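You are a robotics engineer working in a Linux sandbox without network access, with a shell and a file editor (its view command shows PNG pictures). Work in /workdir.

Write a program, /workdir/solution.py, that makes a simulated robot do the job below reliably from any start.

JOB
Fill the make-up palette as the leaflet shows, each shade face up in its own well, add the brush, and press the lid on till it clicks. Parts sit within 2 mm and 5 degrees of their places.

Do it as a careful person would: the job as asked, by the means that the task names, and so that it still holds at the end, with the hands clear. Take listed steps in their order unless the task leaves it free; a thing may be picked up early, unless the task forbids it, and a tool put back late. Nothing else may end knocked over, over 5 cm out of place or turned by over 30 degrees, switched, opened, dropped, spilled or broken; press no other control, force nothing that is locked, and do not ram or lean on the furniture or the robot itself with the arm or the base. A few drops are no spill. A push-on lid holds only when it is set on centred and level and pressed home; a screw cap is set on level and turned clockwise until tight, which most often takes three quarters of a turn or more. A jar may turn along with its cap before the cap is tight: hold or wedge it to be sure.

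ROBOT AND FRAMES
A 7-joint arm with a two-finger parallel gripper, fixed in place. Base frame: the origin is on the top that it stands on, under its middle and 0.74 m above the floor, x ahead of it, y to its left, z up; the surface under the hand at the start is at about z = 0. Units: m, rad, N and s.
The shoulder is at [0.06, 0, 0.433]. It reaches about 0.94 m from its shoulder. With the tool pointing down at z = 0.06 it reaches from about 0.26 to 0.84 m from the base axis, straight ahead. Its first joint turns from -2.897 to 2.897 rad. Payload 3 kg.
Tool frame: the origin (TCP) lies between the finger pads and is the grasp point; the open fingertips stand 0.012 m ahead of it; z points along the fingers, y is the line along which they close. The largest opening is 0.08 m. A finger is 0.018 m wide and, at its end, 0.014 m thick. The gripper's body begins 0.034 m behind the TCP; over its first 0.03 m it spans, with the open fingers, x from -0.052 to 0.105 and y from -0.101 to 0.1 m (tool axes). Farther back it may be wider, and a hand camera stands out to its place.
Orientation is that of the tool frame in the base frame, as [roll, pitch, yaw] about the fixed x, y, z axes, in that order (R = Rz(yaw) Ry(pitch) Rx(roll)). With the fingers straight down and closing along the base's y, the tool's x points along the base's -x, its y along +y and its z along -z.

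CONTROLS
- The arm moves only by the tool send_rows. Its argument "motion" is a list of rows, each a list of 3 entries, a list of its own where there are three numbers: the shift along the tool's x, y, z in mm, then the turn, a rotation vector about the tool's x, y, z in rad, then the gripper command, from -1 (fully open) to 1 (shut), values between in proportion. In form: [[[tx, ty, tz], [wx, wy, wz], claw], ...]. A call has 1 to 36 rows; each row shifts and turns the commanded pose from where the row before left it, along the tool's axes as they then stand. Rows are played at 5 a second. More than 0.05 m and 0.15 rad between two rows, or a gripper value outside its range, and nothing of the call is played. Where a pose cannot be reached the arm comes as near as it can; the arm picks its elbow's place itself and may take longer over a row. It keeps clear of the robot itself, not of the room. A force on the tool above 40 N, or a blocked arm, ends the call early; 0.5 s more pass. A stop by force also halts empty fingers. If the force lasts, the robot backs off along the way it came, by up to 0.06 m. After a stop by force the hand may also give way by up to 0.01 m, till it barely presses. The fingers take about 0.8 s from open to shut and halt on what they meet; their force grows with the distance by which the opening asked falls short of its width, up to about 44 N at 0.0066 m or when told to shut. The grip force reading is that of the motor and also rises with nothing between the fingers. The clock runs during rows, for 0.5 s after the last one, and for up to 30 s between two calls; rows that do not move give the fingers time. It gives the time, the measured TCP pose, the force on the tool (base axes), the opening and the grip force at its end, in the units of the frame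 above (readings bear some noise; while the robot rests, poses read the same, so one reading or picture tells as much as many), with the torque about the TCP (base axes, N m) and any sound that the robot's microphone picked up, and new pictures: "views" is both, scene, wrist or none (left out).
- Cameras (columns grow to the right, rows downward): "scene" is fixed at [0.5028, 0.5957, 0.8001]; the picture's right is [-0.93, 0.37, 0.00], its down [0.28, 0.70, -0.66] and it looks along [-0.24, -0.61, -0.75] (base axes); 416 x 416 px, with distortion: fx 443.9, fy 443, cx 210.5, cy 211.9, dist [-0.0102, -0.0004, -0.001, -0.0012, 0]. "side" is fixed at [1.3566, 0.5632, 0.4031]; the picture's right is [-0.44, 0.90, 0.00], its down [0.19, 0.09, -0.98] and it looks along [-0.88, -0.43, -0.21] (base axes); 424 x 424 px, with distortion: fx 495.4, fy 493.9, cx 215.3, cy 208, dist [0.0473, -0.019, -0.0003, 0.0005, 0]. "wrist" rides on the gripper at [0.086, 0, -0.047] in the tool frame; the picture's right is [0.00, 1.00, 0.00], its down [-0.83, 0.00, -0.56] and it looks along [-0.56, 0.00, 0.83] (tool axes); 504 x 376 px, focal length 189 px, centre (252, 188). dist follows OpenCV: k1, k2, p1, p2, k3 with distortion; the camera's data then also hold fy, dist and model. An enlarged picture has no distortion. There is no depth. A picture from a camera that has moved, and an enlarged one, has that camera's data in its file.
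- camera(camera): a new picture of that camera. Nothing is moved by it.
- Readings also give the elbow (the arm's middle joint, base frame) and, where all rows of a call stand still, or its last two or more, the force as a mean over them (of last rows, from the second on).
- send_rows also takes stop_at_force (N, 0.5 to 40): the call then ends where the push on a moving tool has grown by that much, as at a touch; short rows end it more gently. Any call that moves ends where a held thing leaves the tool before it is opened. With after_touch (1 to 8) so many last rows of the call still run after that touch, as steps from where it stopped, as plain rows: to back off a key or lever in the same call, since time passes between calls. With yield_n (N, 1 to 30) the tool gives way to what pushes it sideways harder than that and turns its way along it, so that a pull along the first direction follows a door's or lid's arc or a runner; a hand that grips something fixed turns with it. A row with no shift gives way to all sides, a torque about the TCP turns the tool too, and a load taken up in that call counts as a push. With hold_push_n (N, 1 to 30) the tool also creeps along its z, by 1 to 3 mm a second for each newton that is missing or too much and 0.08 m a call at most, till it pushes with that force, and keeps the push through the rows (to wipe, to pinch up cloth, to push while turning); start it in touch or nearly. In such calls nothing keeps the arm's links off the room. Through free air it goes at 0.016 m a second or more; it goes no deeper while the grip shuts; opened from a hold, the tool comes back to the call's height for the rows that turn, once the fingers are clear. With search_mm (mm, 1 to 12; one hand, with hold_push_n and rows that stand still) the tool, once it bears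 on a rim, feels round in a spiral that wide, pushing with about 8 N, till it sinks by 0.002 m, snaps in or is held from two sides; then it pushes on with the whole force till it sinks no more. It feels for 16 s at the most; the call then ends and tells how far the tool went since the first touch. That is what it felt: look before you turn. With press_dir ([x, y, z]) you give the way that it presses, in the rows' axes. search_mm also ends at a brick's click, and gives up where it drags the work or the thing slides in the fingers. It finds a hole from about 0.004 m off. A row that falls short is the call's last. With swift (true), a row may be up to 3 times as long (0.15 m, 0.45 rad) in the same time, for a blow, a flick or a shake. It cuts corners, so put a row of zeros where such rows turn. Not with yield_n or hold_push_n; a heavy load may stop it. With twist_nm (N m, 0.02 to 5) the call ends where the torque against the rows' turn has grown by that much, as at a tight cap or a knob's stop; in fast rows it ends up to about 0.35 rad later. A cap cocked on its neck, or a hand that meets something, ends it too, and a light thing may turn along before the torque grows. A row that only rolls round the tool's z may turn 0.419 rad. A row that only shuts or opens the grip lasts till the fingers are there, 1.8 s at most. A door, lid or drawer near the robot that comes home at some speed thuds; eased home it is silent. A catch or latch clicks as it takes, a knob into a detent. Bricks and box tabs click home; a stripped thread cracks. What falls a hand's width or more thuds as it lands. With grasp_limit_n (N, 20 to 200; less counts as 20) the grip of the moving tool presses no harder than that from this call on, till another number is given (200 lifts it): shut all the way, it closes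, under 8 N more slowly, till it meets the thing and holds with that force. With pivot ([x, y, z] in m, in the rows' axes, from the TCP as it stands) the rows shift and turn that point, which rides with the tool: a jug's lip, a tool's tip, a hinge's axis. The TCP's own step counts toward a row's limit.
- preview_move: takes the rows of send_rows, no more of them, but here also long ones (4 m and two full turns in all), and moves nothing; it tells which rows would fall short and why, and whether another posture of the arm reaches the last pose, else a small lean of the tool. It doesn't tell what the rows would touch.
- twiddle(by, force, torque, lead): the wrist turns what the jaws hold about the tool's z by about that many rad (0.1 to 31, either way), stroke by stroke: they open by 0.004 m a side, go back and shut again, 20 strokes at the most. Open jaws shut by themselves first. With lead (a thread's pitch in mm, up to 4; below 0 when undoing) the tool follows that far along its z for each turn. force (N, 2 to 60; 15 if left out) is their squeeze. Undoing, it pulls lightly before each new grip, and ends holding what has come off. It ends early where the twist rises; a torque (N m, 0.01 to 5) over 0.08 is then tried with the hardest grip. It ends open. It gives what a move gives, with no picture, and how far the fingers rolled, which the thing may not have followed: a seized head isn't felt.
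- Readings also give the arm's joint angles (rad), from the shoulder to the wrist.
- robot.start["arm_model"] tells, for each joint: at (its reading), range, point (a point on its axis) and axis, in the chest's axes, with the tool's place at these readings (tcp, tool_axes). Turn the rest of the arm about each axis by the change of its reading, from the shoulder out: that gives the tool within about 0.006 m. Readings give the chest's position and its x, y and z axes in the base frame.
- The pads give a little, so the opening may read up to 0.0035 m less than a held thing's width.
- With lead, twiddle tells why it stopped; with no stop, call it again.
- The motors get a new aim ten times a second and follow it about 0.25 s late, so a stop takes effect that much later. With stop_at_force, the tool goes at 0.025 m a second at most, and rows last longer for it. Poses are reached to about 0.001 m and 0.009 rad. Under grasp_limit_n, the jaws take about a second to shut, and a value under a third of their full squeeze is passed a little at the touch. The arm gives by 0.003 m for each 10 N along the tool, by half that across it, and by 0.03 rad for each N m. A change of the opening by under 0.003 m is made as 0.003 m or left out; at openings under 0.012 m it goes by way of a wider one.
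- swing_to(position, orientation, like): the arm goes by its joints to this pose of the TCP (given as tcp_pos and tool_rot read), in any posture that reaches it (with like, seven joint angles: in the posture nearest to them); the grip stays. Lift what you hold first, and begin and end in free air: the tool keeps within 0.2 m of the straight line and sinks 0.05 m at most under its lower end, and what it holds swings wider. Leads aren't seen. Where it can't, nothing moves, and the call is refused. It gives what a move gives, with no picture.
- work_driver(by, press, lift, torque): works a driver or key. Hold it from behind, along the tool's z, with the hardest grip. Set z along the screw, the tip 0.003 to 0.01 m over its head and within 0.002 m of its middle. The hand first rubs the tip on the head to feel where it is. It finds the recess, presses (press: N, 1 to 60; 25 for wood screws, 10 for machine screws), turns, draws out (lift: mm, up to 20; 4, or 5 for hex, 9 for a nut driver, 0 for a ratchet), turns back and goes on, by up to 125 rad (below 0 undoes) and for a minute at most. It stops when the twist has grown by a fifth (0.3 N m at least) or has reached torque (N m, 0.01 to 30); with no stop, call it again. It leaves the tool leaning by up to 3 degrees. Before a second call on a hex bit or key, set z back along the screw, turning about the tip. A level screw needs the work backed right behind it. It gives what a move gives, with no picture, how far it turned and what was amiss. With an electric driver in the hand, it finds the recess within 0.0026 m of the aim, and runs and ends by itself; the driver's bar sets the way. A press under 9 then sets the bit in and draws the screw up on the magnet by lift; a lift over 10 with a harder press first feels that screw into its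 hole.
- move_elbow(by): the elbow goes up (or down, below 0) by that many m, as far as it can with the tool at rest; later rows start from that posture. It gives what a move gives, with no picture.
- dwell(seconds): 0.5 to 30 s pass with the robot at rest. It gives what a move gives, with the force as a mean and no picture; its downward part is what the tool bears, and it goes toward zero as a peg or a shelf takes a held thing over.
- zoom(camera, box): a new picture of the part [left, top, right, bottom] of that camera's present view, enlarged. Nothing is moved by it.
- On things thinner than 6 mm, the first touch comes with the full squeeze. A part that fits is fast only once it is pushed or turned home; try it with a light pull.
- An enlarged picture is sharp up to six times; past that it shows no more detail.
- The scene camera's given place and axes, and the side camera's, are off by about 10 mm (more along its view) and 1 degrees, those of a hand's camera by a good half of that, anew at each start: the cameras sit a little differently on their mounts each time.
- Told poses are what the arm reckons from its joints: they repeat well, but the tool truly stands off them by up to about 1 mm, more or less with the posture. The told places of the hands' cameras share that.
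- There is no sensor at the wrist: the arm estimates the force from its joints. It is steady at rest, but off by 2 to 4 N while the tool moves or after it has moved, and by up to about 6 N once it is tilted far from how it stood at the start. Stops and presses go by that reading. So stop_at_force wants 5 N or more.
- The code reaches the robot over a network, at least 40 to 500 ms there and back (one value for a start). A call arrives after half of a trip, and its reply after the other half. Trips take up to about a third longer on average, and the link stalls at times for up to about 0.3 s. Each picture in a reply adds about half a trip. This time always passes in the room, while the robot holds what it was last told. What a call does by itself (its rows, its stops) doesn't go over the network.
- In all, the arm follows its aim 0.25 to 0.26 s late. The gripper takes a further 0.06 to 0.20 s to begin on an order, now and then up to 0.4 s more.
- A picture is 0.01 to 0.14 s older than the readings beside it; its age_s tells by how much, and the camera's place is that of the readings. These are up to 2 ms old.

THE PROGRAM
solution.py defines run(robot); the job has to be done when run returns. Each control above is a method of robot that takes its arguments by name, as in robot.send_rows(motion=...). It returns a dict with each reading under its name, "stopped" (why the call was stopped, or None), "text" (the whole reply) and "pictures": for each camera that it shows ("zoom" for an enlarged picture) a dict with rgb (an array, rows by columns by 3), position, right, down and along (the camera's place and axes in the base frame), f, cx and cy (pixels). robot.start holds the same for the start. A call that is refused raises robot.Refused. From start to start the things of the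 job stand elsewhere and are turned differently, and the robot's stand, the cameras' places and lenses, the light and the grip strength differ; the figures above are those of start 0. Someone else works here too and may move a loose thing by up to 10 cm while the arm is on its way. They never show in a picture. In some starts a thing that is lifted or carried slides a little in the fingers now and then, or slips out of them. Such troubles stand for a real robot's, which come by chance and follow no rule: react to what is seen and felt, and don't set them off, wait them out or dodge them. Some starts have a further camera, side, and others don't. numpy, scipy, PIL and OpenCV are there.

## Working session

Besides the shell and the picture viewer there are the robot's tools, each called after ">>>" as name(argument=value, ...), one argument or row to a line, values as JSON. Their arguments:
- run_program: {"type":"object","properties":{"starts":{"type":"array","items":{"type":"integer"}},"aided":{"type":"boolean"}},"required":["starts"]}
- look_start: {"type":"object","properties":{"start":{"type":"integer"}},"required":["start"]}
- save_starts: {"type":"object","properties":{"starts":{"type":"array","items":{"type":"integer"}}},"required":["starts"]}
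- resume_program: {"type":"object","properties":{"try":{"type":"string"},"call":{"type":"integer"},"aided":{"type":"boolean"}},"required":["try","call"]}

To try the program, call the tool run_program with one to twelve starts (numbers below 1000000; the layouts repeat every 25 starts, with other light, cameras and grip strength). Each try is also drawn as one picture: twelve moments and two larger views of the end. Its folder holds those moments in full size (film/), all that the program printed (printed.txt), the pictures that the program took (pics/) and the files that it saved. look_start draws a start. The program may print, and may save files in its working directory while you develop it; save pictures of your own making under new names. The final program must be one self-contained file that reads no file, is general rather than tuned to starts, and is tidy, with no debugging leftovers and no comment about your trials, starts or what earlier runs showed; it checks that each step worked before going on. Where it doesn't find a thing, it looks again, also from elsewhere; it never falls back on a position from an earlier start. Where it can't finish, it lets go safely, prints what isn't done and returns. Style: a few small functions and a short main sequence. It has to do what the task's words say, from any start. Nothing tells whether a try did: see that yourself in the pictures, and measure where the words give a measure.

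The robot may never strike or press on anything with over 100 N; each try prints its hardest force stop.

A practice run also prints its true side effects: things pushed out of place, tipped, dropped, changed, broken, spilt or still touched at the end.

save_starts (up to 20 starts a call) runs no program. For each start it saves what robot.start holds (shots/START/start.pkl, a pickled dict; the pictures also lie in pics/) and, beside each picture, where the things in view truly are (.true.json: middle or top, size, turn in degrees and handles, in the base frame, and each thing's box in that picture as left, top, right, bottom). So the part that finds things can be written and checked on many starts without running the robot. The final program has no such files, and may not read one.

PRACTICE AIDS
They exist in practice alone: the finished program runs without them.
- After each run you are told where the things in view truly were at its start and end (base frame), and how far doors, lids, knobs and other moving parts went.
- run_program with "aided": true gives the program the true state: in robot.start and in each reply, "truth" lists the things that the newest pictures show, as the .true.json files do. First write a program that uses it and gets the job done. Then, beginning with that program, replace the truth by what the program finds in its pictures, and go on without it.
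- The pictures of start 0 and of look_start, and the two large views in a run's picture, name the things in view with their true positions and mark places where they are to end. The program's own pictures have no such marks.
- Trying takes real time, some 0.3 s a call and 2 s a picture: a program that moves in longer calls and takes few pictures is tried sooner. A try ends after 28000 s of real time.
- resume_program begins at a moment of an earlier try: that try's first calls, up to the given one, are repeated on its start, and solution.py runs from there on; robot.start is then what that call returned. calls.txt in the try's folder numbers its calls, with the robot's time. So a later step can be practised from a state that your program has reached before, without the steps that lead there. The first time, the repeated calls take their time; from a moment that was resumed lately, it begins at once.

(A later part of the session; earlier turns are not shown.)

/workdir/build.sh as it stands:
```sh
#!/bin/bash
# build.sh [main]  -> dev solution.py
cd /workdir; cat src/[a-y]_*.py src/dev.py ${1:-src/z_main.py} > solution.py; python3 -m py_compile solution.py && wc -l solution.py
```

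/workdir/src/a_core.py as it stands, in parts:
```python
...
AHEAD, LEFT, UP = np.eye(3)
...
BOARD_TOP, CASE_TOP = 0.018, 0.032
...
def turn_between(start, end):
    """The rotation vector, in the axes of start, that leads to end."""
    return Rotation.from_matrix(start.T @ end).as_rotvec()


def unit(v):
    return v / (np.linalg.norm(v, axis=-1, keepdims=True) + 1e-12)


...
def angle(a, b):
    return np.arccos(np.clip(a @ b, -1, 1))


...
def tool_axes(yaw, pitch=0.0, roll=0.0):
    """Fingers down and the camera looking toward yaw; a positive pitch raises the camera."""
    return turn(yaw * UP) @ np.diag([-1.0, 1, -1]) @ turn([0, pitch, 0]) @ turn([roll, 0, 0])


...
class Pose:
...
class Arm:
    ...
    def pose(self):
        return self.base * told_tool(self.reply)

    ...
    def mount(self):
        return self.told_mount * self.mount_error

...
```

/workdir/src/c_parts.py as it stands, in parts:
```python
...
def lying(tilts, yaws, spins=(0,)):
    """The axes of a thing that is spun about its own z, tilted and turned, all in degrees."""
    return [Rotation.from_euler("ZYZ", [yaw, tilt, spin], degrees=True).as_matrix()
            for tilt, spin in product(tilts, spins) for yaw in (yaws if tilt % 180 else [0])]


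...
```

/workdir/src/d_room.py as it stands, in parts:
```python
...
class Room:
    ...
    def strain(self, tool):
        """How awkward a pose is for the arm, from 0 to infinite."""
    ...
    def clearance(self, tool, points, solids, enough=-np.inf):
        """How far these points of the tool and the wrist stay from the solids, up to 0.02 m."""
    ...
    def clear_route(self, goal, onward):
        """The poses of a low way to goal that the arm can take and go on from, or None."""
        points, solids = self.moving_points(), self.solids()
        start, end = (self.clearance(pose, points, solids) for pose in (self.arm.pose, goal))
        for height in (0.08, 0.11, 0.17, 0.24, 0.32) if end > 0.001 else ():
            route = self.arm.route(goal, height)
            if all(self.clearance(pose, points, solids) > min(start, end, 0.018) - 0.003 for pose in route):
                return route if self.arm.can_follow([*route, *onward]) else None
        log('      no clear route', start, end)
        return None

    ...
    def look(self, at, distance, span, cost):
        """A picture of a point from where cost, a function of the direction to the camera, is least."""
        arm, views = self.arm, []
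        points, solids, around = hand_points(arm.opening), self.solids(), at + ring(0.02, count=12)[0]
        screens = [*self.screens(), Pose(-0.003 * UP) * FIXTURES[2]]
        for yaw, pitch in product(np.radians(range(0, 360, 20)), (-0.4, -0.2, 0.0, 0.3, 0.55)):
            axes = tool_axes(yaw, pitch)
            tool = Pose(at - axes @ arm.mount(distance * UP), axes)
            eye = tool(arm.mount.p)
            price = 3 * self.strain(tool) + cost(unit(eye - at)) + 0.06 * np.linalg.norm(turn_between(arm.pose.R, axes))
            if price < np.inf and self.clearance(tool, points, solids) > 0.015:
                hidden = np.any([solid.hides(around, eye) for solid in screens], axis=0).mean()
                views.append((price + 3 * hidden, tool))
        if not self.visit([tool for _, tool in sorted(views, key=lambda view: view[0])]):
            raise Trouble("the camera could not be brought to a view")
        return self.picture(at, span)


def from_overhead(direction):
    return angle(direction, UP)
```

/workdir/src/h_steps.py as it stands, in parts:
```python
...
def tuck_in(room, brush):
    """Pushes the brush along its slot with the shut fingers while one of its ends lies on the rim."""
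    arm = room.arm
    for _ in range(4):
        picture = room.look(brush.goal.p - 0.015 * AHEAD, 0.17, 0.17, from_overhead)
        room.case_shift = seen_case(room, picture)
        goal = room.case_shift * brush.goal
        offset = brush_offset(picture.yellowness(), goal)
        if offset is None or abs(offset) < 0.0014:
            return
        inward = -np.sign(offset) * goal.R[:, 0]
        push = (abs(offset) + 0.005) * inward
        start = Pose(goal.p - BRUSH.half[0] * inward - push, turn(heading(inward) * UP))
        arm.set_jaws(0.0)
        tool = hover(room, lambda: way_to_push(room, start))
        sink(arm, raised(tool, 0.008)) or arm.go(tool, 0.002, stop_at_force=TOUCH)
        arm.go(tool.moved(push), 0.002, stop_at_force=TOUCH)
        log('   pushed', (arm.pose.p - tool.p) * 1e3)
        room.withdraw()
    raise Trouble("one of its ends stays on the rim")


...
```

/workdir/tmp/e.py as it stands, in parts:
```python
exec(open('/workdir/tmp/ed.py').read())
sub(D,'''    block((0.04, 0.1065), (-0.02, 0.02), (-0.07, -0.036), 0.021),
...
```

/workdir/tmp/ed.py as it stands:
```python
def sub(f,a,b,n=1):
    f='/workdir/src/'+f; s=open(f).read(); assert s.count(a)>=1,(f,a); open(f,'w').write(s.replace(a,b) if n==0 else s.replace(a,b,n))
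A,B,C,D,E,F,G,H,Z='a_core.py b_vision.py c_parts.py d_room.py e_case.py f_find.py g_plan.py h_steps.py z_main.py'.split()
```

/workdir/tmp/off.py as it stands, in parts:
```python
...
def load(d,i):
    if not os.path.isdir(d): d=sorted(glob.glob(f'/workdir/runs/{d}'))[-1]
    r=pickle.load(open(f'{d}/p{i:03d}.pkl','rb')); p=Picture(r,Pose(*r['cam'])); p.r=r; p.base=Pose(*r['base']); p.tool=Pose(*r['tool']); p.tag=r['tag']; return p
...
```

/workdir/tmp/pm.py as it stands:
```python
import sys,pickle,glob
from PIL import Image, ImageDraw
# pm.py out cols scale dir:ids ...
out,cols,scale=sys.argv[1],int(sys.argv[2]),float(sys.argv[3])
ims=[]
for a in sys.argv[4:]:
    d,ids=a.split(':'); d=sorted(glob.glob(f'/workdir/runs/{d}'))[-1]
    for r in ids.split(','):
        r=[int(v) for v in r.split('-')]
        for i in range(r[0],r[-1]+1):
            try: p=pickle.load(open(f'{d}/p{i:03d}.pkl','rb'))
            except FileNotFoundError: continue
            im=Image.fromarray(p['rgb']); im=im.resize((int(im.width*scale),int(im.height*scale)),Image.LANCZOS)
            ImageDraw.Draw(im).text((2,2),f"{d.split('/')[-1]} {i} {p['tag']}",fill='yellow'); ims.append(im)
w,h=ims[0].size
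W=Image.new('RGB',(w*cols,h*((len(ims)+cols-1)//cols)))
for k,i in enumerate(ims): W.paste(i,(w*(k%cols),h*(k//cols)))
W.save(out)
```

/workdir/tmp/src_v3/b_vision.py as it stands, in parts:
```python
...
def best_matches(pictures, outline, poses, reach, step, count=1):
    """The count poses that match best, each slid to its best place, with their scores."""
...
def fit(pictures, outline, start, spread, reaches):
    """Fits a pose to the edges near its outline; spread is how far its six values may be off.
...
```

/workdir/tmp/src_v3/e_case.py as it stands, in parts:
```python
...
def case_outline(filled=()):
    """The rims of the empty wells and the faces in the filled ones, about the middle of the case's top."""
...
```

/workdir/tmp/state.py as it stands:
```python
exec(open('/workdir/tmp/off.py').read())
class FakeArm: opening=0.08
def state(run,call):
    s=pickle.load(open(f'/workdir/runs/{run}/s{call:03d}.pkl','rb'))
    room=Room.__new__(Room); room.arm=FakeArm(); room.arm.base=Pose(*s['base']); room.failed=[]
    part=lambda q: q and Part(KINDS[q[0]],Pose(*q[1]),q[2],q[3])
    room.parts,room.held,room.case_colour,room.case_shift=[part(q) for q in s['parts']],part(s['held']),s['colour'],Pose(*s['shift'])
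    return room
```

```bash
cd /workdir && cp -r src tmp/src_v4 && python - <<'E'
exec(open('tmp/ed.py').read())
sub(D,'''        start, end = (self.clearance(pose, points, solids) for pose in (self.arm.pose, goal))
        for height in (0.08, 0.11, 0.17, 0.24, 0.32) if end > 0.001 else ():
            route = self.arm.route(goal, height)
            if all(self.clearance(pose, points, solids) > min(start, end, 0.018) - 0.003 for pose in route):
''','''        here = self.arm.pose
        start, end = (self.clearance(pose, points, solids) for pose in (here, goal))

        def is_clear(pose):  # A very tight start is no excuse once the hand has moved aside.
            aside = np.hypot(*(pose.p - here.p)[:2]) + 0.1 * np.linalg.norm(turn_between(here.R, pose.R))
            wanted = min(start + 0.4 * aside, max(start, 0.005), end, 0.018)
            return self.clearance(pose, points, solids) > wanted - 0.003

        for height in (0.08, 0.11, 0.17, 0.24, 0.32) if end > 0.001 else ():
            route = self.arm.route(goal, height)
            if all(map(is_clear, route)):
''')
sub(D,'''        for yaw, pitch in product(np.radians(range(0, 360, 20)), (-0.4, -0.2, 0.0, 0.3, 0.55)):
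            axes = tool_axes(yaw, pitch)
            tool = Pose(at - axes @ arm.mount(distance * UP), axes)
            eye = tool(arm.mount.p)
            price = 3 * self.strain(tool) + cost(unit(eye - at)) + 0.06 * np.linalg.norm(turn_between(arm.pose.R, axes))
''','''        for yaw, pitch, farther in product(np.radians(range(0, 360, 20)), (-0.4, -0.2, 0.0, 0.3, 0.55), (0.0, 0.08)):
            axes = tool_axes(yaw, pitch)
            tool = Pose(at - axes @ arm.mount((distance + farther) * UP), axes)
            eye, swing = tool(arm.mount.p), np.linalg.norm(turn_between(arm.pose.R, axes))
            price = 3 * self.strain(tool) + cost(unit(eye - at)) + 0.06 * swing + 10 * farther
''')
sub(H,'abs(offset) < 0.0014','abs(offset) < 0.0011')
E
python - <<'E'
exec(open('/workdir/tmp/state.py').read())
room=state('024_start22',15)
s=pickle.load(open('/workdir/runs/024_start22/s015.pkl','rb'))
class A(Arm):
    def __init__(self): self.base=Pose(*s['base']); self.reply=s['reply']; self.told_mount=Pose(*s['told']); self.mount_error=Pose(*s['error'])
room.arm=A()
def visit(goals):
    print(len(goals)); 
    for g in goals[:3]: print(g.p.round(3), np.degrees(angle(unit(g(room.arm.mount.p)-at),UP)).round(), np.linalg.norm(g(room.arm.mount.p)-at).round(3), round(room.strain(g),2))
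    return True
room.visit=visit; room.picture=lambda *a:None
for at in ([-0.0356, -0.1286, 0.0173],[-0.02,-0.12,0.0173],[-0.04,-0.16,0.005],[0.0,-0.10,0.0173]):
    at=np.array(at); t=time.time()
    room.look(at,0.142,0.08,lambda d: abs(from_overhead(d)-0.45)); print(time.time()-t)
E
```

```text
5
[-0.077 -0.064  0.121] 57.0 0.222 0.46
[-0.097 -0.082  0.121] 57.0 0.222 0.49
[-0.052 -0.053  0.121] 57.0 0.222 0.54
0.03467154502868652
5
[-0.061 -0.055  0.121] 57.0 0.222 0.51
[-0.037 -0.045  0.121] 57.0 0.222 0.55
[-0.081 -0.073  0.121] 57.0 0.222 0.58
0.03161215782165527
5
[-0.101 -0.113  0.109] 57.0 0.222 0.61
[-0.113 -0.137  0.109] 57.0 0.222 0.67
[-0.081 -0.095  0.109] 57.0 0.222 0.65
0.03044438362121582
5
[-0.041 -0.035  0.121] 57.0 0.222 0.44
[-0.061 -0.053  0.121] 57.0 0.222 0.59
[-0.017 -0.025  0.121] 57.0 0.222 0.41
0.03132748603820801
```

```bash
cd /workdir && ./build.sh
```

```text
1694 solution.py
```

>>> run_program(
  starts=[22,49,25,51,27,29,33,109],
)

```text
start 22: the program ran to its end; ended at 710 s after 463 calls; force stops 0; side effects: none; picture: runs/025_start22/film.png
truly, at the start (base frame, m): white eyeshadow pan middle [0.25, 0.098, 0.006], turned -164.0 degrees; gold eyeshadow pan middle [0.492, -0.069, 0.024], turned 135.0 degrees; orange eyeshadow pan middle [0.373, 0.221, 0.006], turned 147.0 degrees; pink eyeshadow pan middle [0.578, 0.041, 0.024], turned -158.0 degrees; purple eyeshadow pan middle [0.454, 0.176, 0.024], turned 68.0 degrees; brown eyeshadow pan middle [0.197, 0.001, 0.024], turned 91.0 degrees; teal eyeshadow pan middle [0.3, 0.155, 0.006], turned 76.0 degrees; blue eyeshadow pan middle [0.351, 0.038, 0.024], turned 136.0 degrees; black eyeshadow pan middle [0.585, -0.034, 0.024], turned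 45.0 degrees; berry blusher pan middle [0.015, -0.255, 0.023], turned -137.0 degrees; peach blusher pan middle [0.071, -0.199, 0.023], turned -134.0 degrees; small eyeshadow brush middle [0.293, -0.229, 0.024], turned -129.0 degrees; clear palette lid middle [0.178, -0.475, 0.032], turned 139.0 degrees; palette leaflet middle [0.489, -0.347, 0.133], turned -135.0 degrees; palette work board middle [0.287, -0.146, 0.013], turned -135.0 degrees; empty palette case middle [0.259, -0.117, 0.025], turned -135.0 degrees
truly, at the end (base frame, m): white eyeshadow pan middle [0.351, -0.088, 0.033], turned 81.0 degrees; gold eyeshadow pan middle [0.319, -0.12, 0.033], turned 125.0 degrees; orange eyeshadow pan middle [0.287, -0.151, 0.033], turned 48.0 degrees; pink eyeshadow pan middle [0.318, -0.057, 0.033], turned 155.0 degrees; purple eyeshadow pan middle [0.287, -0.089, 0.033], turned -27.0 degrees; brown eyeshadow pan middle [0.256, -0.12, 0.033], turned -5.0 degrees; teal eyeshadow pan middle [0.287, -0.027, 0.033], turned -48.0 degrees; blue eyeshadow pan middle [0.257, -0.057, 0.033], turned 73.0 degrees; black eyeshadow pan middle [0.225, -0.089, 0.033], turned -20.0 degrees; berry blusher pan middle [0.243, -0.18, 0.032], turned -45.0 degrees; peach blusher pan middle [0.197, -0.134, 0.032], turned -46.0 degrees; small eyeshadow brush middle [0.19, -0.187, 0.033], turned -45.0 degrees; clear palette lid middle [0.259, -0.118, 0.044], turned -135.0 degrees; empty palette case middle [0.259, -0.118, 0.025], turned -135.0 degrees; palette work board middle [0.287, -0.146, 0.013], turned -135.0 degrees; palette leaflet middle [0.492, -0.348, 0.133], turned -135.0 degrees
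gold: it was no longer where it had been seen
purple: the arm was stopped on its way (stopped in row 6: the held thing left the tool; the commanded pose is now the measured one)
peach: there was no way to its place
The palette is filled and its lid has clicked on.

start 49: the program ran to its end; ended at 8 s after 4 calls; force stops 0; side effects: none; picture: runs/025_start49/film.png
truly, at the start (base frame, m): white eyeshadow pan middle [0.195, 0.779, 0.015], turned -1.0 degrees; gold eyeshadow pan middle [0.382, 0.323, 0.024], turned 35.0 degrees; orange eyeshadow pan middle [0.254, 0.731, 0.024], turned 125.0 degrees; pink eyeshadow pan middle [0.456, 0.631, 0.024], turned -65.0 degrees; purple eyeshadow pan middle [0.234, 0.568, 0.024], turned -118.0 degrees; brown eyeshadow pan middle [0.254, 0.636, 0.024], turned -171.0 degrees; teal eyeshadow pan middle [0.09, 0.539, 0.006], turned -47.0 degrees; blue eyeshadow pan middle [0.097, 0.651, 0.006], turned -131.0 degrees; black eyeshadow pan middle [0.341, 0.724, 0.024], turned -159.0 degrees; berry blusher pan middle [0.191, 0.13, 0.023], turned -92.0 degrees; peach blusher pan middle [0.097, 0.445, 0.005], turned 86.0 degrees; small eyeshadow brush middle [0.4, 0.55, 0.024], turned 51.0 degrees; clear palette lid middle [0.447, 0.073, 0.032], turned 173.0 degrees; empty palette case middle [0.266, 0.4, 0.025], turned -90.0 degrees; palette work board middle [0.306, 0.4, 0.013], turned -90.0 degrees; palette leaflet middle [0.591, 0.4, 0.133], turned -90.0 degrees
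truly, at the end (base frame, m): white eyeshadow pan middle [0.195, 0.779, 0.015], turned -1.0 degrees; gold eyeshadow pan middle [0.382, 0.323, 0.024], turned 35.0 degrees; orange eyeshadow pan middle [0.254, 0.731, 0.024], turned 125.0 degrees; pink eyeshadow pan middle [0.456, 0.631, 0.024], turned -65.0 degrees; purple eyeshadow pan middle [0.234, 0.568, 0.024], turned -118.0 degrees; brown eyeshadow pan middle [0.254, 0.636, 0.024], turned -171.0 degrees; teal eyeshadow pan middle [0.09, 0.539, 0.006], turned -47.0 degrees; blue eyeshadow pan middle [0.097, 0.651, 0.006], turned -131.0 degrees; black eyeshadow pan middle [0.341, 0.724, 0.024], turned -159.0 degrees; berry blusher pan middle [0.191, 0.13, 0.023], turned -92.0 degrees; peach blusher pan middle [0.097, 0.445, 0.005], turned 86.0 degrees; small eyeshadow brush middle [0.4, 0.55, 0.024], turned 51.0 degrees; clear palette lid middle [0.447, 0.073, 0.032], turned 173.0 degrees
Stopped, because the camera could not be brought to a view.
Not done: white, gold, orange, pink, purple, brown, teal, blue, black, berry, peach, brush, lid.

start 25: the program ran to its end; ended at 677 s after 428 calls; force stops 0; side effects: none; picture: runs/025_start25/film.png
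truly, at the start (base frame, m): white eyeshadow pan middle [0.447, 0.25, 0.024], turned 131.0 degrees; gold eyeshadow pan middle [0.485, -0.027, 0.024], turned 139.0 degrees; orange eyeshadow pan middle [0.256, 0.12, 0.006], turned -126.0 degrees; pink eyeshadow pan middle [0.501, 0.115, 0.024], turned 178.0 degrees; purple eyeshadow pan middle [0.398, 0.224, 0.014], turned -144.0 degrees; brown eyeshadow pan middle [0.21, 0.052, 0.006], turned -156.0 degrees; teal eyeshadow pan middle [0.452, 0.176, 0.024], turned -177.0 degrees; blue eyeshadow pan middle [0.532, 0.182, 0.024], turned 114.0 degrees; black eyeshadow pan middle [0.567, 0.007, 0.024], turned -105.0 degrees; berry blusher pan middle [0.05, -0.22, 0.023], turned -137.0 degrees; peach blusher pan middle [0.107, -0.163, 0.023], turned -134.0 degrees; small eyeshadow brush middle [0.447, -0.168, 0.024], turned -128.0 degrees; clear palette lid middle [0.214, -0.346, 0.036], turned -135.0 degrees; purple pyjama shorts middle [0.69, 0.351, 0.034], its own corners (two of the hem, then the upper outer ends) [[0.665, 0.391, 0.001], [0.58, 0.293, 0.001], [0.654, 0.22, 0.006], [0.777, 0.306, 0.002]], the middle of its top edge [0.651, 0.283, 0.001], 18% lying open
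truly, at the end (base frame, m): white eyeshadow pan middle [0.387, -0.053, 0.033], turned 92.0 degrees; gold eyeshadow pan middle [0.356, -0.084, 0.033], turned 120.0 degrees; orange eyeshadow pan middle [0.324, -0.115, 0.033], turned 96.0 degrees; pink eyeshadow pan middle [0.356, -0.022, 0.033], turned 125.0 degrees; purple eyeshadow pan middle [0.325, -0.053, 0.033], turned 84.0 degrees; brown eyeshadow pan middle [0.294, -0.084, 0.033], turned 139.0 degrees; teal eyeshadow pan middle [0.325, 0.009, 0.033], turned -159.0 degrees; blue eyeshadow pan middle [0.294, -0.022, 0.033], turned 37.0 degrees; black eyeshadow pan middle [0.262, -0.052, 0.033], turned -172.0 degrees; berry blusher pan middle [0.28, -0.144, 0.032], turned -45.0 degrees; peach blusher pan middle [0.233, -0.097, 0.032], turned -135.0 degrees; small eyeshadow brush middle [0.227, -0.151, 0.033], turned -45.0 degrees; clear palette lid middle [0.295, -0.082, 0.044], turned -135.0 degrees; empty palette case middle [0.295, -0.082, 0.025], turned -135.0 degrees; palette work board middle [0.323, -0.11, 0.013], turned -135.0 degrees; palette leaflet middle [0.524, -0.311, 0.133], turned -135.0 degrees
orange: the hand met something on its way down
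orange: it did not go into its place
The palette is filled and its lid has clicked on.

start 51: the program ran to its end; ended at 564 s after 379 calls; force stops 0; side effects: none; picture: runs/025_start51/film.png
truly, at the start (base frame, m): white eyeshadow pan middle [0.664, -0.118, 0.006], turned 66.0 degrees; gold eyeshadow pan middle [0.601, -0.357, 0.024], turned 55.0 degrees; orange eyeshadow pan middle [0.494, -0.151, 0.024], turned 6.0 degrees; pink eyeshadow pan middle [0.729, -0.422, 0.024], turned -152.0 degrees; purple eyeshadow pan middle [0.611, -0.25, 0.024], turned 106.0 degrees; brown eyeshadow pan middle [0.575, -0.123, 0.014], turned -46.0 degrees; teal eyeshadow pan middle [0.467, -0.097, 0.006], turned -145.0 degrees; blue eyeshadow pan middle [0.694, -0.259, 0.024], turned 98.0 degrees; black eyeshadow pan middle [0.632, -0.423, 0.024], turned 159.0 degrees; berry blusher pan middle [0.13, -0.191, 0.023], turned 178.0 degrees; peach blusher pan middle [0.21, -0.191, 0.023], turned -179.0 degrees; small eyeshadow brush middle [0.509, -0.411, 0.024], turned 133.0 degrees; clear palette lid middle [0.157, -0.396, 0.036], turned 180.0 degrees; empty palette case middle [0.4, -0.266, 0.025], turned 180.0 degrees; palette work board middle [0.4, -0.306, 0.013], turned 180.0 degrees
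truly, at the end (base frame, m): white eyeshadow pan middle [0.484, -0.31, 0.033], turned -9.0 degrees; gold eyeshadow pan middle [0.441, -0.31, 0.033], turned 56.0 degrees; orange eyeshadow pan middle [0.397, -0.31, 0.033], turned -24.0 degrees; pink eyeshadow pan middle [0.485, -0.266, 0.033], turned -99.0 degrees; purple eyeshadow pan middle [0.441, -0.266, 0.033], turned 123.0 degrees; brown eyeshadow pan middle [0.397, -0.265, 0.033], turned -106.0 degrees; teal eyeshadow pan middle [0.485, -0.222, 0.033], turned -148.0 degrees; blue eyeshadow pan middle [0.441, -0.222, 0.033], turned 112.0 degrees; black eyeshadow pan middle [0.397, -0.222, 0.033], turned -169.0 degrees; berry blusher pan middle [0.345, -0.299, 0.032], turned -90.0 degrees; peach blusher pan middle [0.345, -0.233, 0.032], turned -180.0 degrees; small eyeshadow brush middle [0.303, -0.266, 0.033], turned -90.0 degrees; clear palette lid middle [0.4, -0.266, 0.044], turned 180.0 degrees; empty palette case middle [0.4, -0.266, 0.025], turned 180.0 degrees; palette work board middle [0.4, -0.306, 0.013], turned 180.0 degrees; palette leaflet middle [0.4, -0.591, 0.133], turned 180.0 degrees
pink: it did not go into its place
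black: it did not go into its place
The palette is filled and its lid has clicked on.

start 27: the program ran to its end; ended at 91 s after 52 calls; force stops 1, the hardest at 40 N; side effects: none; picture: runs/025_start27/film.png
truly, at the start (base frame, m): white eyeshadow pan middle [0.212, 0.372, 0.024], turned -78.0 degrees; gold eyeshadow pan middle [0.384, 0.407, 0.024], turned 127.0 degrees; orange eyeshadow pan middle [0.114, 0.31, 0.006], turned 12.0 degrees; pink eyeshadow pan middle [0.334, 0.465, 0.024], turned 37.0 degrees; purple eyeshadow pan middle [0.089, 0.436, 0.006], turned 90.0 degrees; brown eyeshadow pan middle [0.206, 0.576, 0.014], turned 174.0 degrees; teal eyeshadow pan middle [0.126, 0.536, 0.015], turned -142.0 degrees; blue eyeshadow pan middle [0.271, 0.362, 0.024], turned 55.0 degrees; black eyeshadow pan middle [0.337, 0.574, 0.015], turned -132.0 degrees; berry blusher pan middle [0.271, -0.157, 0.023], turned -66.0 degrees; peach blusher pan middle [0.191, 0.01, 0.023], turned -89.0 degrees; small eyeshadow brush middle [0.451, 0.308, 0.024], turned 106.0 degrees; clear palette lid middle [0.396, -0.043, 0.036], turned -90.0 degrees; empty palette case middle [0.266, 0.2, 0.025], turned -90.0 degrees; palette work board middle [0.306, 0.2, 0.013], turned -90.0 degrees
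truly, at the end (base frame, m): white eyeshadow pan middle [0.212, 0.372, 0.024], turned -78.0 degrees; gold eyeshadow pan middle [0.384, 0.407, 0.024], turned 127.0 degrees; orange eyeshadow pan middle [0.114, 0.31, 0.006], turned 12.0 degrees; pink eyeshadow pan middle [0.334, 0.465, 0.024], turned 37.0 degrees; purple eyeshadow pan middle [0.089, 0.436, 0.006], turned 90.0 degrees; brown eyeshadow pan middle [0.206, 0.576, 0.014], turned 174.0 degrees; teal eyeshadow pan middle [0.126, 0.536, 0.015], turned -142.0 degrees; blue eyeshadow pan middle [0.271, 0.362, 0.024], turned 55.0 degrees; black eyeshadow pan middle [0.337, 0.574, 0.015], turned -132.0 degrees; berry blusher pan middle [0.271, -0.157, 0.023], turned -66.0 degrees; peach blusher pan middle [0.191, 0.01, 0.023], turned -89.0 degrees; small eyeshadow brush middle [0.451, 0.308, 0.024], turned 106.0 degrees; clear palette lid middle [0.396, -0.043, 0.036], turned -90.0 degrees
Stopped, because the case was not found.
Not done: white, gold, orange, pink, purple, brown, teal, blue, black, berry, peach, brush, lid.

start 29: the program ran to its end; ended at 680 s after 384 calls; force stops 0; side effects: none; picture: runs/025_start29/film.png
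truly, at the start (base frame, m): white eyeshadow pan middle [0.47, -0.096, 0.006], turned 137.0 degrees; gold eyeshadow pan middle [0.553, -0.342, 0.024], turned -34.0 degrees; orange eyeshadow pan middle [0.625, -0.117, 0.006], turned -52.0 degrees; pink eyeshadow pan middle [0.745, -0.31, 0.024], turned -156.0 degrees; purple eyeshadow pan middle [0.581, -0.181, 0.024], turned -172.0 degrees; brown eyeshadow pan middle [0.774, -0.17, 0.015], turned -136.0 degrees; teal eyeshadow pan middle [0.696, -0.126, 0.015], turned -73.0 degrees; blue eyeshadow pan middle [0.395, -0.148, 0.024], turned -100.0 degrees; black eyeshadow pan middle [0.627, -0.363, 0.024], turned 9.0 degrees; berry blusher pan middle [0.13, -0.191, 0.023], turned 178.0 degrees; peach blusher pan middle [0.21, -0.191, 0.023], turned -179.0 degrees; small eyeshadow brush middle [0.5, -0.425, 0.024], turned -14.0 degrees; clear palette lid middle [0.109, -0.346, 0.036], turned -164.0 degrees; empty palette case middle [0.4, -0.266, 0.025], turned 180.0 degrees; palette work board middle [0.4, -0.306, 0.013], turned 180.0 degrees; palette leaflet middle [0.4, -0.591, 0.133], turned -180.0 degrees
truly, at the end (base frame, m): white eyeshadow pan middle [0.485, -0.31, 0.033], turned 111.0 degrees; gold eyeshadow pan middle [0.441, -0.311, 0.033], turned -34.0 degrees; orange eyeshadow pan middle [0.397, -0.311, 0.033], turned -139.0 degrees; pink eyeshadow pan middle [0.484, -0.267, 0.033], turned -133.0 degrees; purple eyeshadow pan middle [0.44, -0.267, 0.033], turned -153.0 degrees; brown eyeshadow pan middle [0.396, -0.266, 0.033], turned -65.0 degrees; teal eyeshadow pan middle [0.484, -0.223, 0.033], turned -130.0 degrees; blue eyeshadow pan middle [0.44, -0.223, 0.033], turned -112.0 degrees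; black eyeshadow pan middle [0.396, -0.223, 0.033], turned 37.0 degrees; berry blusher pan middle [0.344, -0.3, 0.032], turned -90.0 degrees; peach blusher pan middle [0.344, -0.234, 0.032], turned 180.0 degrees; small eyeshadow brush middle [0.302, -0.268, 0.033], turned -90.0 degrees; clear palette lid middle [0.399, -0.267, 0.044], turned -180.0 degrees; empty palette case middle [0.399, -0.267, 0.025], turned -180.0 degrees; palette work board middle [0.4, -0.306, 0.013], turned 180.0 degrees; palette leaflet middle [0.4, -0.591, 0.133], turned -180.0 degrees
The palette is filled and its lid has clicked on.

start 33: the program ran to its end; ended at 603 s after 439 calls; force stops 0; side effects: none; picture: runs/025_start33/film.png
truly, at the start (base frame, m): white eyeshadow pan middle [0.488, 0.334, 0.006], turned -91.0 degrees; gold eyeshadow pan middle [0.561, 0.05, 0.024], turned 167.0 degrees; orange eyeshadow pan middle [0.46, 0.144, 0.024], turned 42.0 degrees; pink eyeshadow pan middle [0.652, 0.021, 0.024], turned 45.0 degrees; purple eyeshadow pan middle [0.552, 0.268, 0.024], turned 9.0 degrees; brown eyeshadow pan middle [0.442, 0.292, 0.006], turned -3.0 degrees; teal eyeshadow pan middle [0.316, 0.122, 0.024], turned -104.0 degrees; blue eyeshadow pan middle [0.338, 0.177, 0.006], turned 175.0 degrees; black eyeshadow pan middle [0.562, 0.152, 0.024], turned 8.0 degrees; berry blusher pan middle [0.12, -0.255, 0.023], turned -41.0 degrees; peach blusher pan middle [0.178, -0.093, 0.023], turned -134.0 degrees; small eyeshadow brush middle [0.542, -0.063, 0.024], turned -65.0 degrees; clear palette lid middle [0.285, -0.275, 0.036], turned -135.0 degrees; palette leaflet middle [0.595, -0.241, 0.133], turned -135.0 degrees; palette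 work board middle [0.393, -0.039, 0.013], turned -135.0 degrees; empty palette case middle [0.365, -0.011, 0.025], turned -135.0 degrees
truly, at the end (base frame, m): white eyeshadow pan middle [0.457, 0.017, 0.033], turned -159.0 degrees; gold eyeshadow pan middle [0.426, -0.014, 0.033], turned 162.0 degrees; orange eyeshadow pan middle [0.394, -0.045, 0.033], turned 8.0 degrees; pink eyeshadow pan middle [0.426, 0.049, 0.033], turned 132.0 degrees; purple eyeshadow pan middle [0.395, 0.017, 0.033], turned 22.0 degrees; brown eyeshadow pan middle [0.363, -0.014, 0.033], turned -114.0 degrees; teal eyeshadow pan middle [0.395, 0.079, 0.033], turned -86.0 degrees; blue eyeshadow pan middle [0.363, 0.049, 0.033], turned 126.0 degrees; black eyeshadow pan middle [0.333, 0.017, 0.033], turned 31.0 degrees; berry blusher pan middle [0.349, -0.074, 0.032], turned 45.0 degrees; peach blusher pan middle [0.303, -0.027, 0.032], turned -45.0 degrees; small eyeshadow brush middle [0.298, -0.08, 0.033], turned -45.0 degrees; clear palette lid middle [0.365, -0.011, 0.044], turned -135.0 degrees; empty palette case middle [0.365, -0.011, 0.025], turned -135.0 degrees; palette work board middle [0.393, -0.039, 0.013], turned -135.0 degrees; palette leaflet middle [0.595, -0.241, 0.133], turned -135.0 degrees
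blue: it did not go into its place
blue: it did not go into its place
peach: there was no way to its place
lid: it did not go into its place
The palette is filled and its lid has clicked on.

start 109: the program ran to its end; ended at 862 s after 540 calls; force stops 0; side effects: none; picture: runs/025_start109/film.png
truly, at the start (base frame, m): white eyeshadow pan middle [0.288, 0.146, 0.005], turned 74.0 degrees; gold eyeshadow pan middle [0.46, -0.038, 0.024], turned 144.0 degrees; orange eyeshadow pan middle [0.445, 0.088, 0.024], turned 3.0 degrees; pink eyeshadow pan middle [0.57, -0.025, 0.024], turned -58.0 degrees; purple eyeshadow pan middle [0.243, 0.091, 0.005], turned 126.0 degrees; brown eyeshadow pan middle [0.407, 0.246, 0.006], turned 116.0 degrees; teal eyeshadow pan middle [0.4, 0.123, 0.024], turned -149.0 degrees; blue eyeshadow pan middle [0.487, 0.131, 0.024], turned -87.0 degrees; black eyeshadow pan middle [0.586, 0.122, 0.024], turned -24.0 degrees; berry blusher pan middle [0.05, -0.22, 0.023], turned -137.0 degrees; peach blusher pan middle [0.107, -0.163, 0.023], turned -134.0 degrees; small eyeshadow brush middle [0.512, -0.106, 0.024], turned 9.0 degrees; clear palette lid middle [0.172, -0.368, 0.036], turned 32.0 degrees; purple pyjama shorts middle [0.69, 0.351, 0.034], its own corners (two of the hem, then the upper outer ends) [[0.665, 0.39, 0.001], [0.58, 0.293, 0.001], [0.654, 0.219, 0.006], [0.777, 0.306, 0.002]], the middle of its top edge [0.651, 0.283, 0.001], 18% lying open
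truly, at the end (base frame, m): white eyeshadow pan middle [0.385, -0.053, 0.033], turned -142.0 degrees; gold eyeshadow pan middle [0.355, -0.085, 0.033], turned 134.0 degrees; orange eyeshadow pan middle [0.323, -0.116, 0.033], turned -29.0 degrees; pink eyeshadow pan middle [0.355, -0.023, 0.033], turned -94.0 degrees; purple eyeshadow pan middle [0.323, -0.053, 0.033], turned -98.0 degrees; brown eyeshadow pan middle [0.292, -0.085, 0.033], turned -2.0 degrees; teal eyeshadow pan middle [0.323, 0.008, 0.033], turned 154.0 degrees; blue eyeshadow pan middle [0.292, -0.023, 0.033], turned -175.0 degrees; black eyeshadow pan middle [0.261, -0.054, 0.033], turned -104.0 degrees; berry blusher pan middle [0.278, -0.145, 0.032], turned -45.0 degrees; peach blusher pan middle [0.232, -0.097, 0.032], turned -135.0 degrees; small eyeshadow brush middle [0.226, -0.151, 0.033], turned -45.0 degrees; clear palette lid middle [0.294, -0.082, 0.044], turned 45.0 degrees; empty palette case middle [0.294, -0.082, 0.025], turned -135.0 degrees; palette work board middle [0.322, -0.11, 0.013], turned -135.0 degrees; palette leaflet middle [0.524, -0.312, 0.133], turned -135.0 degrees
teal: it did not go into its place
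blue: the arm was stopped on its way (stopped in row 7: the held thing left the tool; the commanded pose is now the measured one)
The palette is filled and its lid has clicked on.
```

```bash
cd /workdir && cat runs/025_start49/log.txt | cut -c1-250 | head -20; echo; cat runs/025_start27/log.txt | cut -c1-220 | head -80; python tmp/pm.py tmp/m.png 4 0.6 025_start49:1 025_start27:1-11
```

```text
  [pic 1]  t 5.1 cpu 0.3
spot 0.6003000140190125 [0.266, 0.393, 0.032] -1.5708
      no clear route -0.056 0.02
   visit [0.0339, 0.0567, 0.207] no
      no clear route -0.056 0.02
   visit [0.0065, 0.0094, 0.2187] no
      no clear route -0.056 0.02
   visit [0.0512, 0.0417, 0.207] no
      no clear route -0.056 0.02
   visit [0.0093, 0.0066, 0.2187] no
      no clear route -0.056 0.02
   visit [0.0029, 0.011, 0.2187] no
      no clear route -0.056 0.02
   visit [0.011, 0.003, 0.2187] no
      no clear route -0.056 0.02
   visit [0.0124, 0.0649, 0.207] no
      no clear route -0.056 0.02
   visit [0.0624, 0.0217, 0.207] no
      no clear route -0.056 0.02
   visit [-0.001, 0.0114, 0.2187] no

  [pic 1]  t 5.1 cpu 0.3
spot 0.6485000252723694 [0.272, 0.183, 0.032] -1.5708
      no clear route -0.0521 0.02
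   visit [-0.0325, -0.0121, 0.2276] no
      no clear route -0.0521 0.02
   visit [-0.0347, -0.0002, 0.2276] no
      no clear route -0.0521 0.02
   visit [-0.0264, -0.0225, 0.2276] no
      no clear route -0.0521 0.02
   visit [-0.0327, 0.0117, 0.2276] no
      no clear route -0.0521 0.02
   visit [-0.0267, 0.0221, 0.2276] no
   visit [-0.0175, 0.0299, 0.2276] ok
      q [0.775, 0.023, -0.117, 2.618, 0.082, 1.051, 0.075]
  [pic 2]  t 9.0 cpu 1.7
   visit [-0.0124, 0.0716, 0.2169] ok
      q [0.887, -0.117, -0.309, 2.901, -0.093, 0.351, -2.653]
  [pic 3]  t 15.0 cpu 1.7
   visit [-0.0555, 0.0469, 0.2169] ok
      q [1.019, -0.094, -0.297, 2.878, -0.08, 0.356, -3.217]
  [pic 4]  t 17.2 cpu 1.8
   visit [0.0172, 0.0301, 0.2276] ok
      q [0.723, -0.133, -0.326, 2.829, 0.529, 0.857, 0.497]
  [pic 5]  t 26.8 cpu 1.9
view 0.869700014591217 0.0 [-0.012, -0.0045, 0.008]
view 0.8657000064849854 0.0 [-0.0135, -0.0195, 0.008]
view 0.8325999975204468 0.0 [-0.0075, -0.0135, 0.012]
view 0.8884999752044678 0.0 [-0.0135, -0.0075, 0.008]
  [pic 6]  t 31.8 cpu 3.1
spot 0.6593000292778015 [0.2678, 0.1971, 0.032] -1.5708
   visit [0.0138, -0.0052, 0.2301] ok
      q [0.909, -0.262, -0.14, 2.937, -0.239, 0.745, -0.241]
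  [pic 7]  t 35.3 cpu 4.5
   visit [-0.0124, 0.0716, 0.2169] ok
      q [0.997, -0.105, -0.382, 2.885, -0.117, 0.36, -2.595]
  [pic 8]  t 40.4 cpu 4.6
   visit [-0.0555, 0.0469, 0.2169] ok
      q [1.122, -0.08, -0.361, 2.859, -0.084, 0.358, -3.173]
  [pic 9]  t 42.7 cpu 4.7
   visit [0.0024, -0.0146, 0.2301] ok
      q [0.862, -0.264, -0.154, 2.946, 0.175, 0.721, 0.401]
  [pic 10]  t 50.7 cpu 4.8
view 0.8777999877929688 0.0 [-0.006, 0.0015, 0.008]
view 0.8605999946594238 0.0 [-0.0015, -0.015, 0.008]
view 0.8317999839782715 0.0 [0.006, -0.0105, 0.012]
view 0.8828999996185303 0.0 [-0.0015, 0.003, 0.008]
  [pic 11]  t 56.9 cpu 6.0
spot 0.3059000074863434 [0.2678, -0.5931, 0.032] 0.7854
   visit [0.2691, 0.2064, 0.22] ok
      q [0.126, -0.143, -1.002, 2.843, -0.323, 0.394, 0.229]
   untwist [0.126, -0.143, -1.002, 2.843, -0.323, 0.394, 0.229] 60.6
        -> [-0.764, -0.087, -0.037, 2.855, -0.017, 0.368, 0.016] 63.0 None
   visit [-0.0555, 0.0469, 0.2169] ok
      q [-1.258, 0.503, -0.094, 1.963, 0.077, 0.689, -1.485]
  [pic 12]  t 65.8 cpu 7.3
   visit [-0.0683, -0.0246, 0.2169] ok
      q [-1.389, 0.667, 0.096, 1.67, -0.093, 0.808, -2.389]
  [pic 13]  t 68.7 cpu 7.4
   visit [-0.0114, -0.0093, 0.2301] ok
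      q [-1.258, 0.475, 0.009, 2.059, -0.379, 0.351, -2.398]
  [pic 14]  t 70.3 cpu 7.5
   visit [0.0148, -0.0002, 0.2301] ok
      q [-0.92, 0.593, -0.398, 1.792, 0.576, 1.023, 0.728]
  [pic 15]  t 77.9 cpu 7.6
view 0.1941000074148178 0.2248 [0.0285, 0.0376, 0.0242]
view 0.20980000495910645 0.2273 [-0.0286, -0.0314, 0.0207]
view 0.21529999375343323 0.2502 [-0.0378, 0.0361, 0.0395]
view 0.20919999480247498 0.2379 [0.0338, -0.0147, 0.0585]
      ! stopped in row 17: the force on the tool passed its limit at 40 N (the readings are from after the stop); the commanded pose is now the measured one None ['the forearm leant on something, up to 14 N']
  [pic 16]  t 83.0 cpu 8.7
spot 0.2345000058412552 [0.3848, -0.0949, 0.032] -0.2618
  [pic 17]  t 88.1 cpu 9.9
spot 0.2709999978542328 [-0.2332, -0.7001, 0.032] -1.5708
```

View /workdir/tmp/m.png

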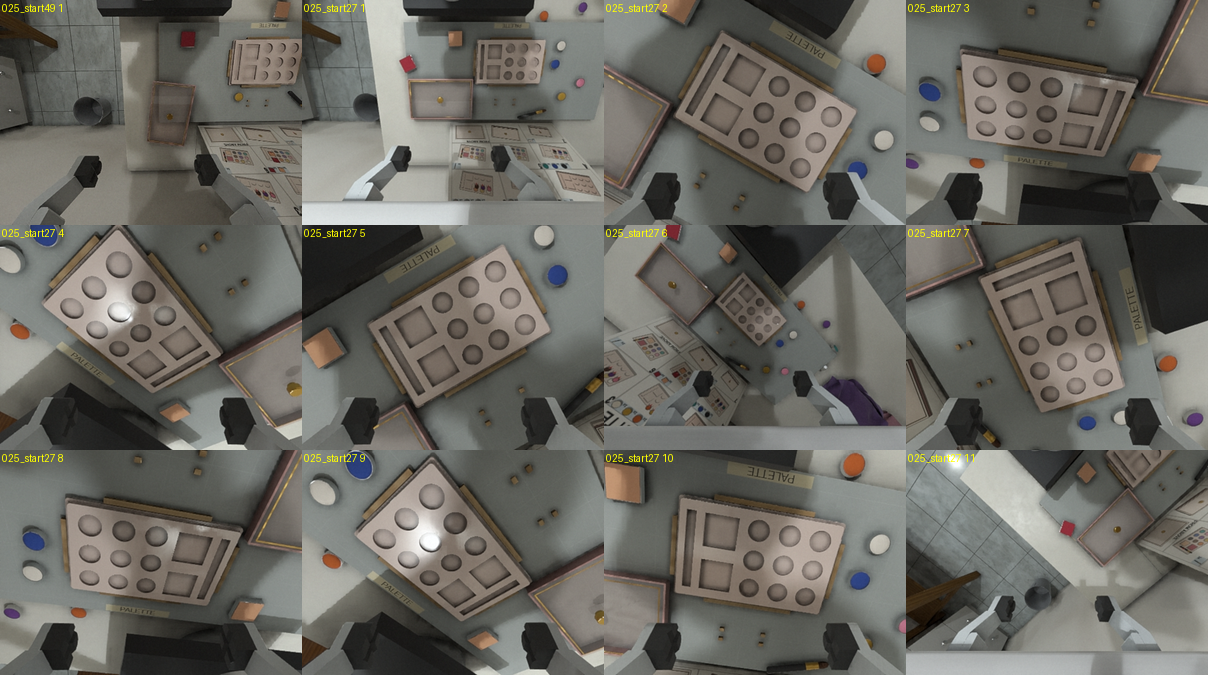

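```bash
cd /workdir && for d in runs/02[1-5]_*; do echo -n "$(basename $d | sed 's/start//') $(grep -m1 '^spot' $d/log.txt | cut -d' ' -f2 | cut -c1-4) $(grep -m1 '^calib' $d/log.txt | cut -d' ' -f2-| sed -E 's/(\.[0-9])[0-9]*/\1/g') | "; done; echo; python - <<'E'
exec(open('/workdir/tmp/off.py').read())
outline, top = case_outline(), Pose(CASE_TOP * UP)
guesses = [Pose(top(lift * UP), axes) for lift in np.arange(-0.04, 0.041, 0.004) for axes in lying((0,), (), range(-5, 6))]
for i in (2,3,4,5):
    p=load('025_start27',i)
    s,rough=best_matches([p], outline, guesses, 0.05, 0.0015)[0]
    case, support = fit([p], outline, rough, [0.01] * 3 + [0.03] * 3, (0.003, 0.003, 0.002, 0.001, 0.001))
    print(s,rough.p,case.p,support)
E
```

```text
021_2 0.76 [-2.0, 3.5, -2.6] | 021_26 0.77 [2.5, -0.8, 3.3] | 021_5 0.67 [1.2, -2.2, -4.4] | 021_7 0.81 [1.1, -6.2, 4.9] | 022_10 0.83 [2.1, 4.6, -3.6] | 022_11 0.59 [3.6, -3.2, -4.7] | 022_12 0.58 [-0.5, 1.7, -1.6] | 022_13 0.81 [-4.3, -0.0, 6.6] | 022_14 0.80 [3.5, 3.1, 0.2] | 022_3 0.83 [-2.2, -2.1, 8.1] | 022_6 0.74 [3.4, -0.2, -10.3] | 022_7 0.81 [1.1, -6.2, 4.9] | 023_12 0.58 [-0.5, 1.6, -1.5] | 023_15 0.61 [2.4, -1.7, -4.7] | 023_16 0.78 [-1.3, 1.2, 2.3] | 023_17 0.81 [-2.5, -2.8, -4.1] | 023_18 0.52 [5.3, 0.7, 7.8] | 023_19 0.69 [-1.7, -0.4, 24.1] | 024_12 0.58 [-0.6, 1.6, -1.6] | 024_19 0.69 [-1.6, -0.5, 24.2] | 024_20 0.75 [-0.1, -8.0, 8.9] | 024_21 0.76 [0.7, -4.0, 0.0] | 024_22 0.77 [3.9, 0.3, -13.0] | 024_23 0.82 [8.6, 1.7, 6.2] | 025_109 0.82 [2.2, 3.4, 8.9] | 025_22 0.77 [3.9, 0.3, -13.0] | 025_25 0.84 [2.5, -1.0, 3.2] | 025_27 0.64  | 025_29 0.75 [-3.4, 8.0, -6.9] | 025_33 0.79 [0.1, -3.3, -0.5] | 025_49 0.60  | 025_51 0.72 [-4.3, 1.0, -6.7] | 
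0.8697212 [-0.012  -0.0045  0.008 ] [-0.01389662 -0.00547811  0.0068748 ] 0.9904274016135578
0.86565554 [-0.0135 -0.0195  0.008 ] [-0.01516186 -0.01995299  0.01026917] 0.9901722590638246
0.832562 [-0.0075 -0.0135  0.012 ] [-0.00707453 -0.01616034  0.01001203] 0.979873735662351
0.8884809 [-0.0135 -0.0075  0.008 ] [-0.01463517 -0.00833605  0.00658231] 0.985360401246923
```

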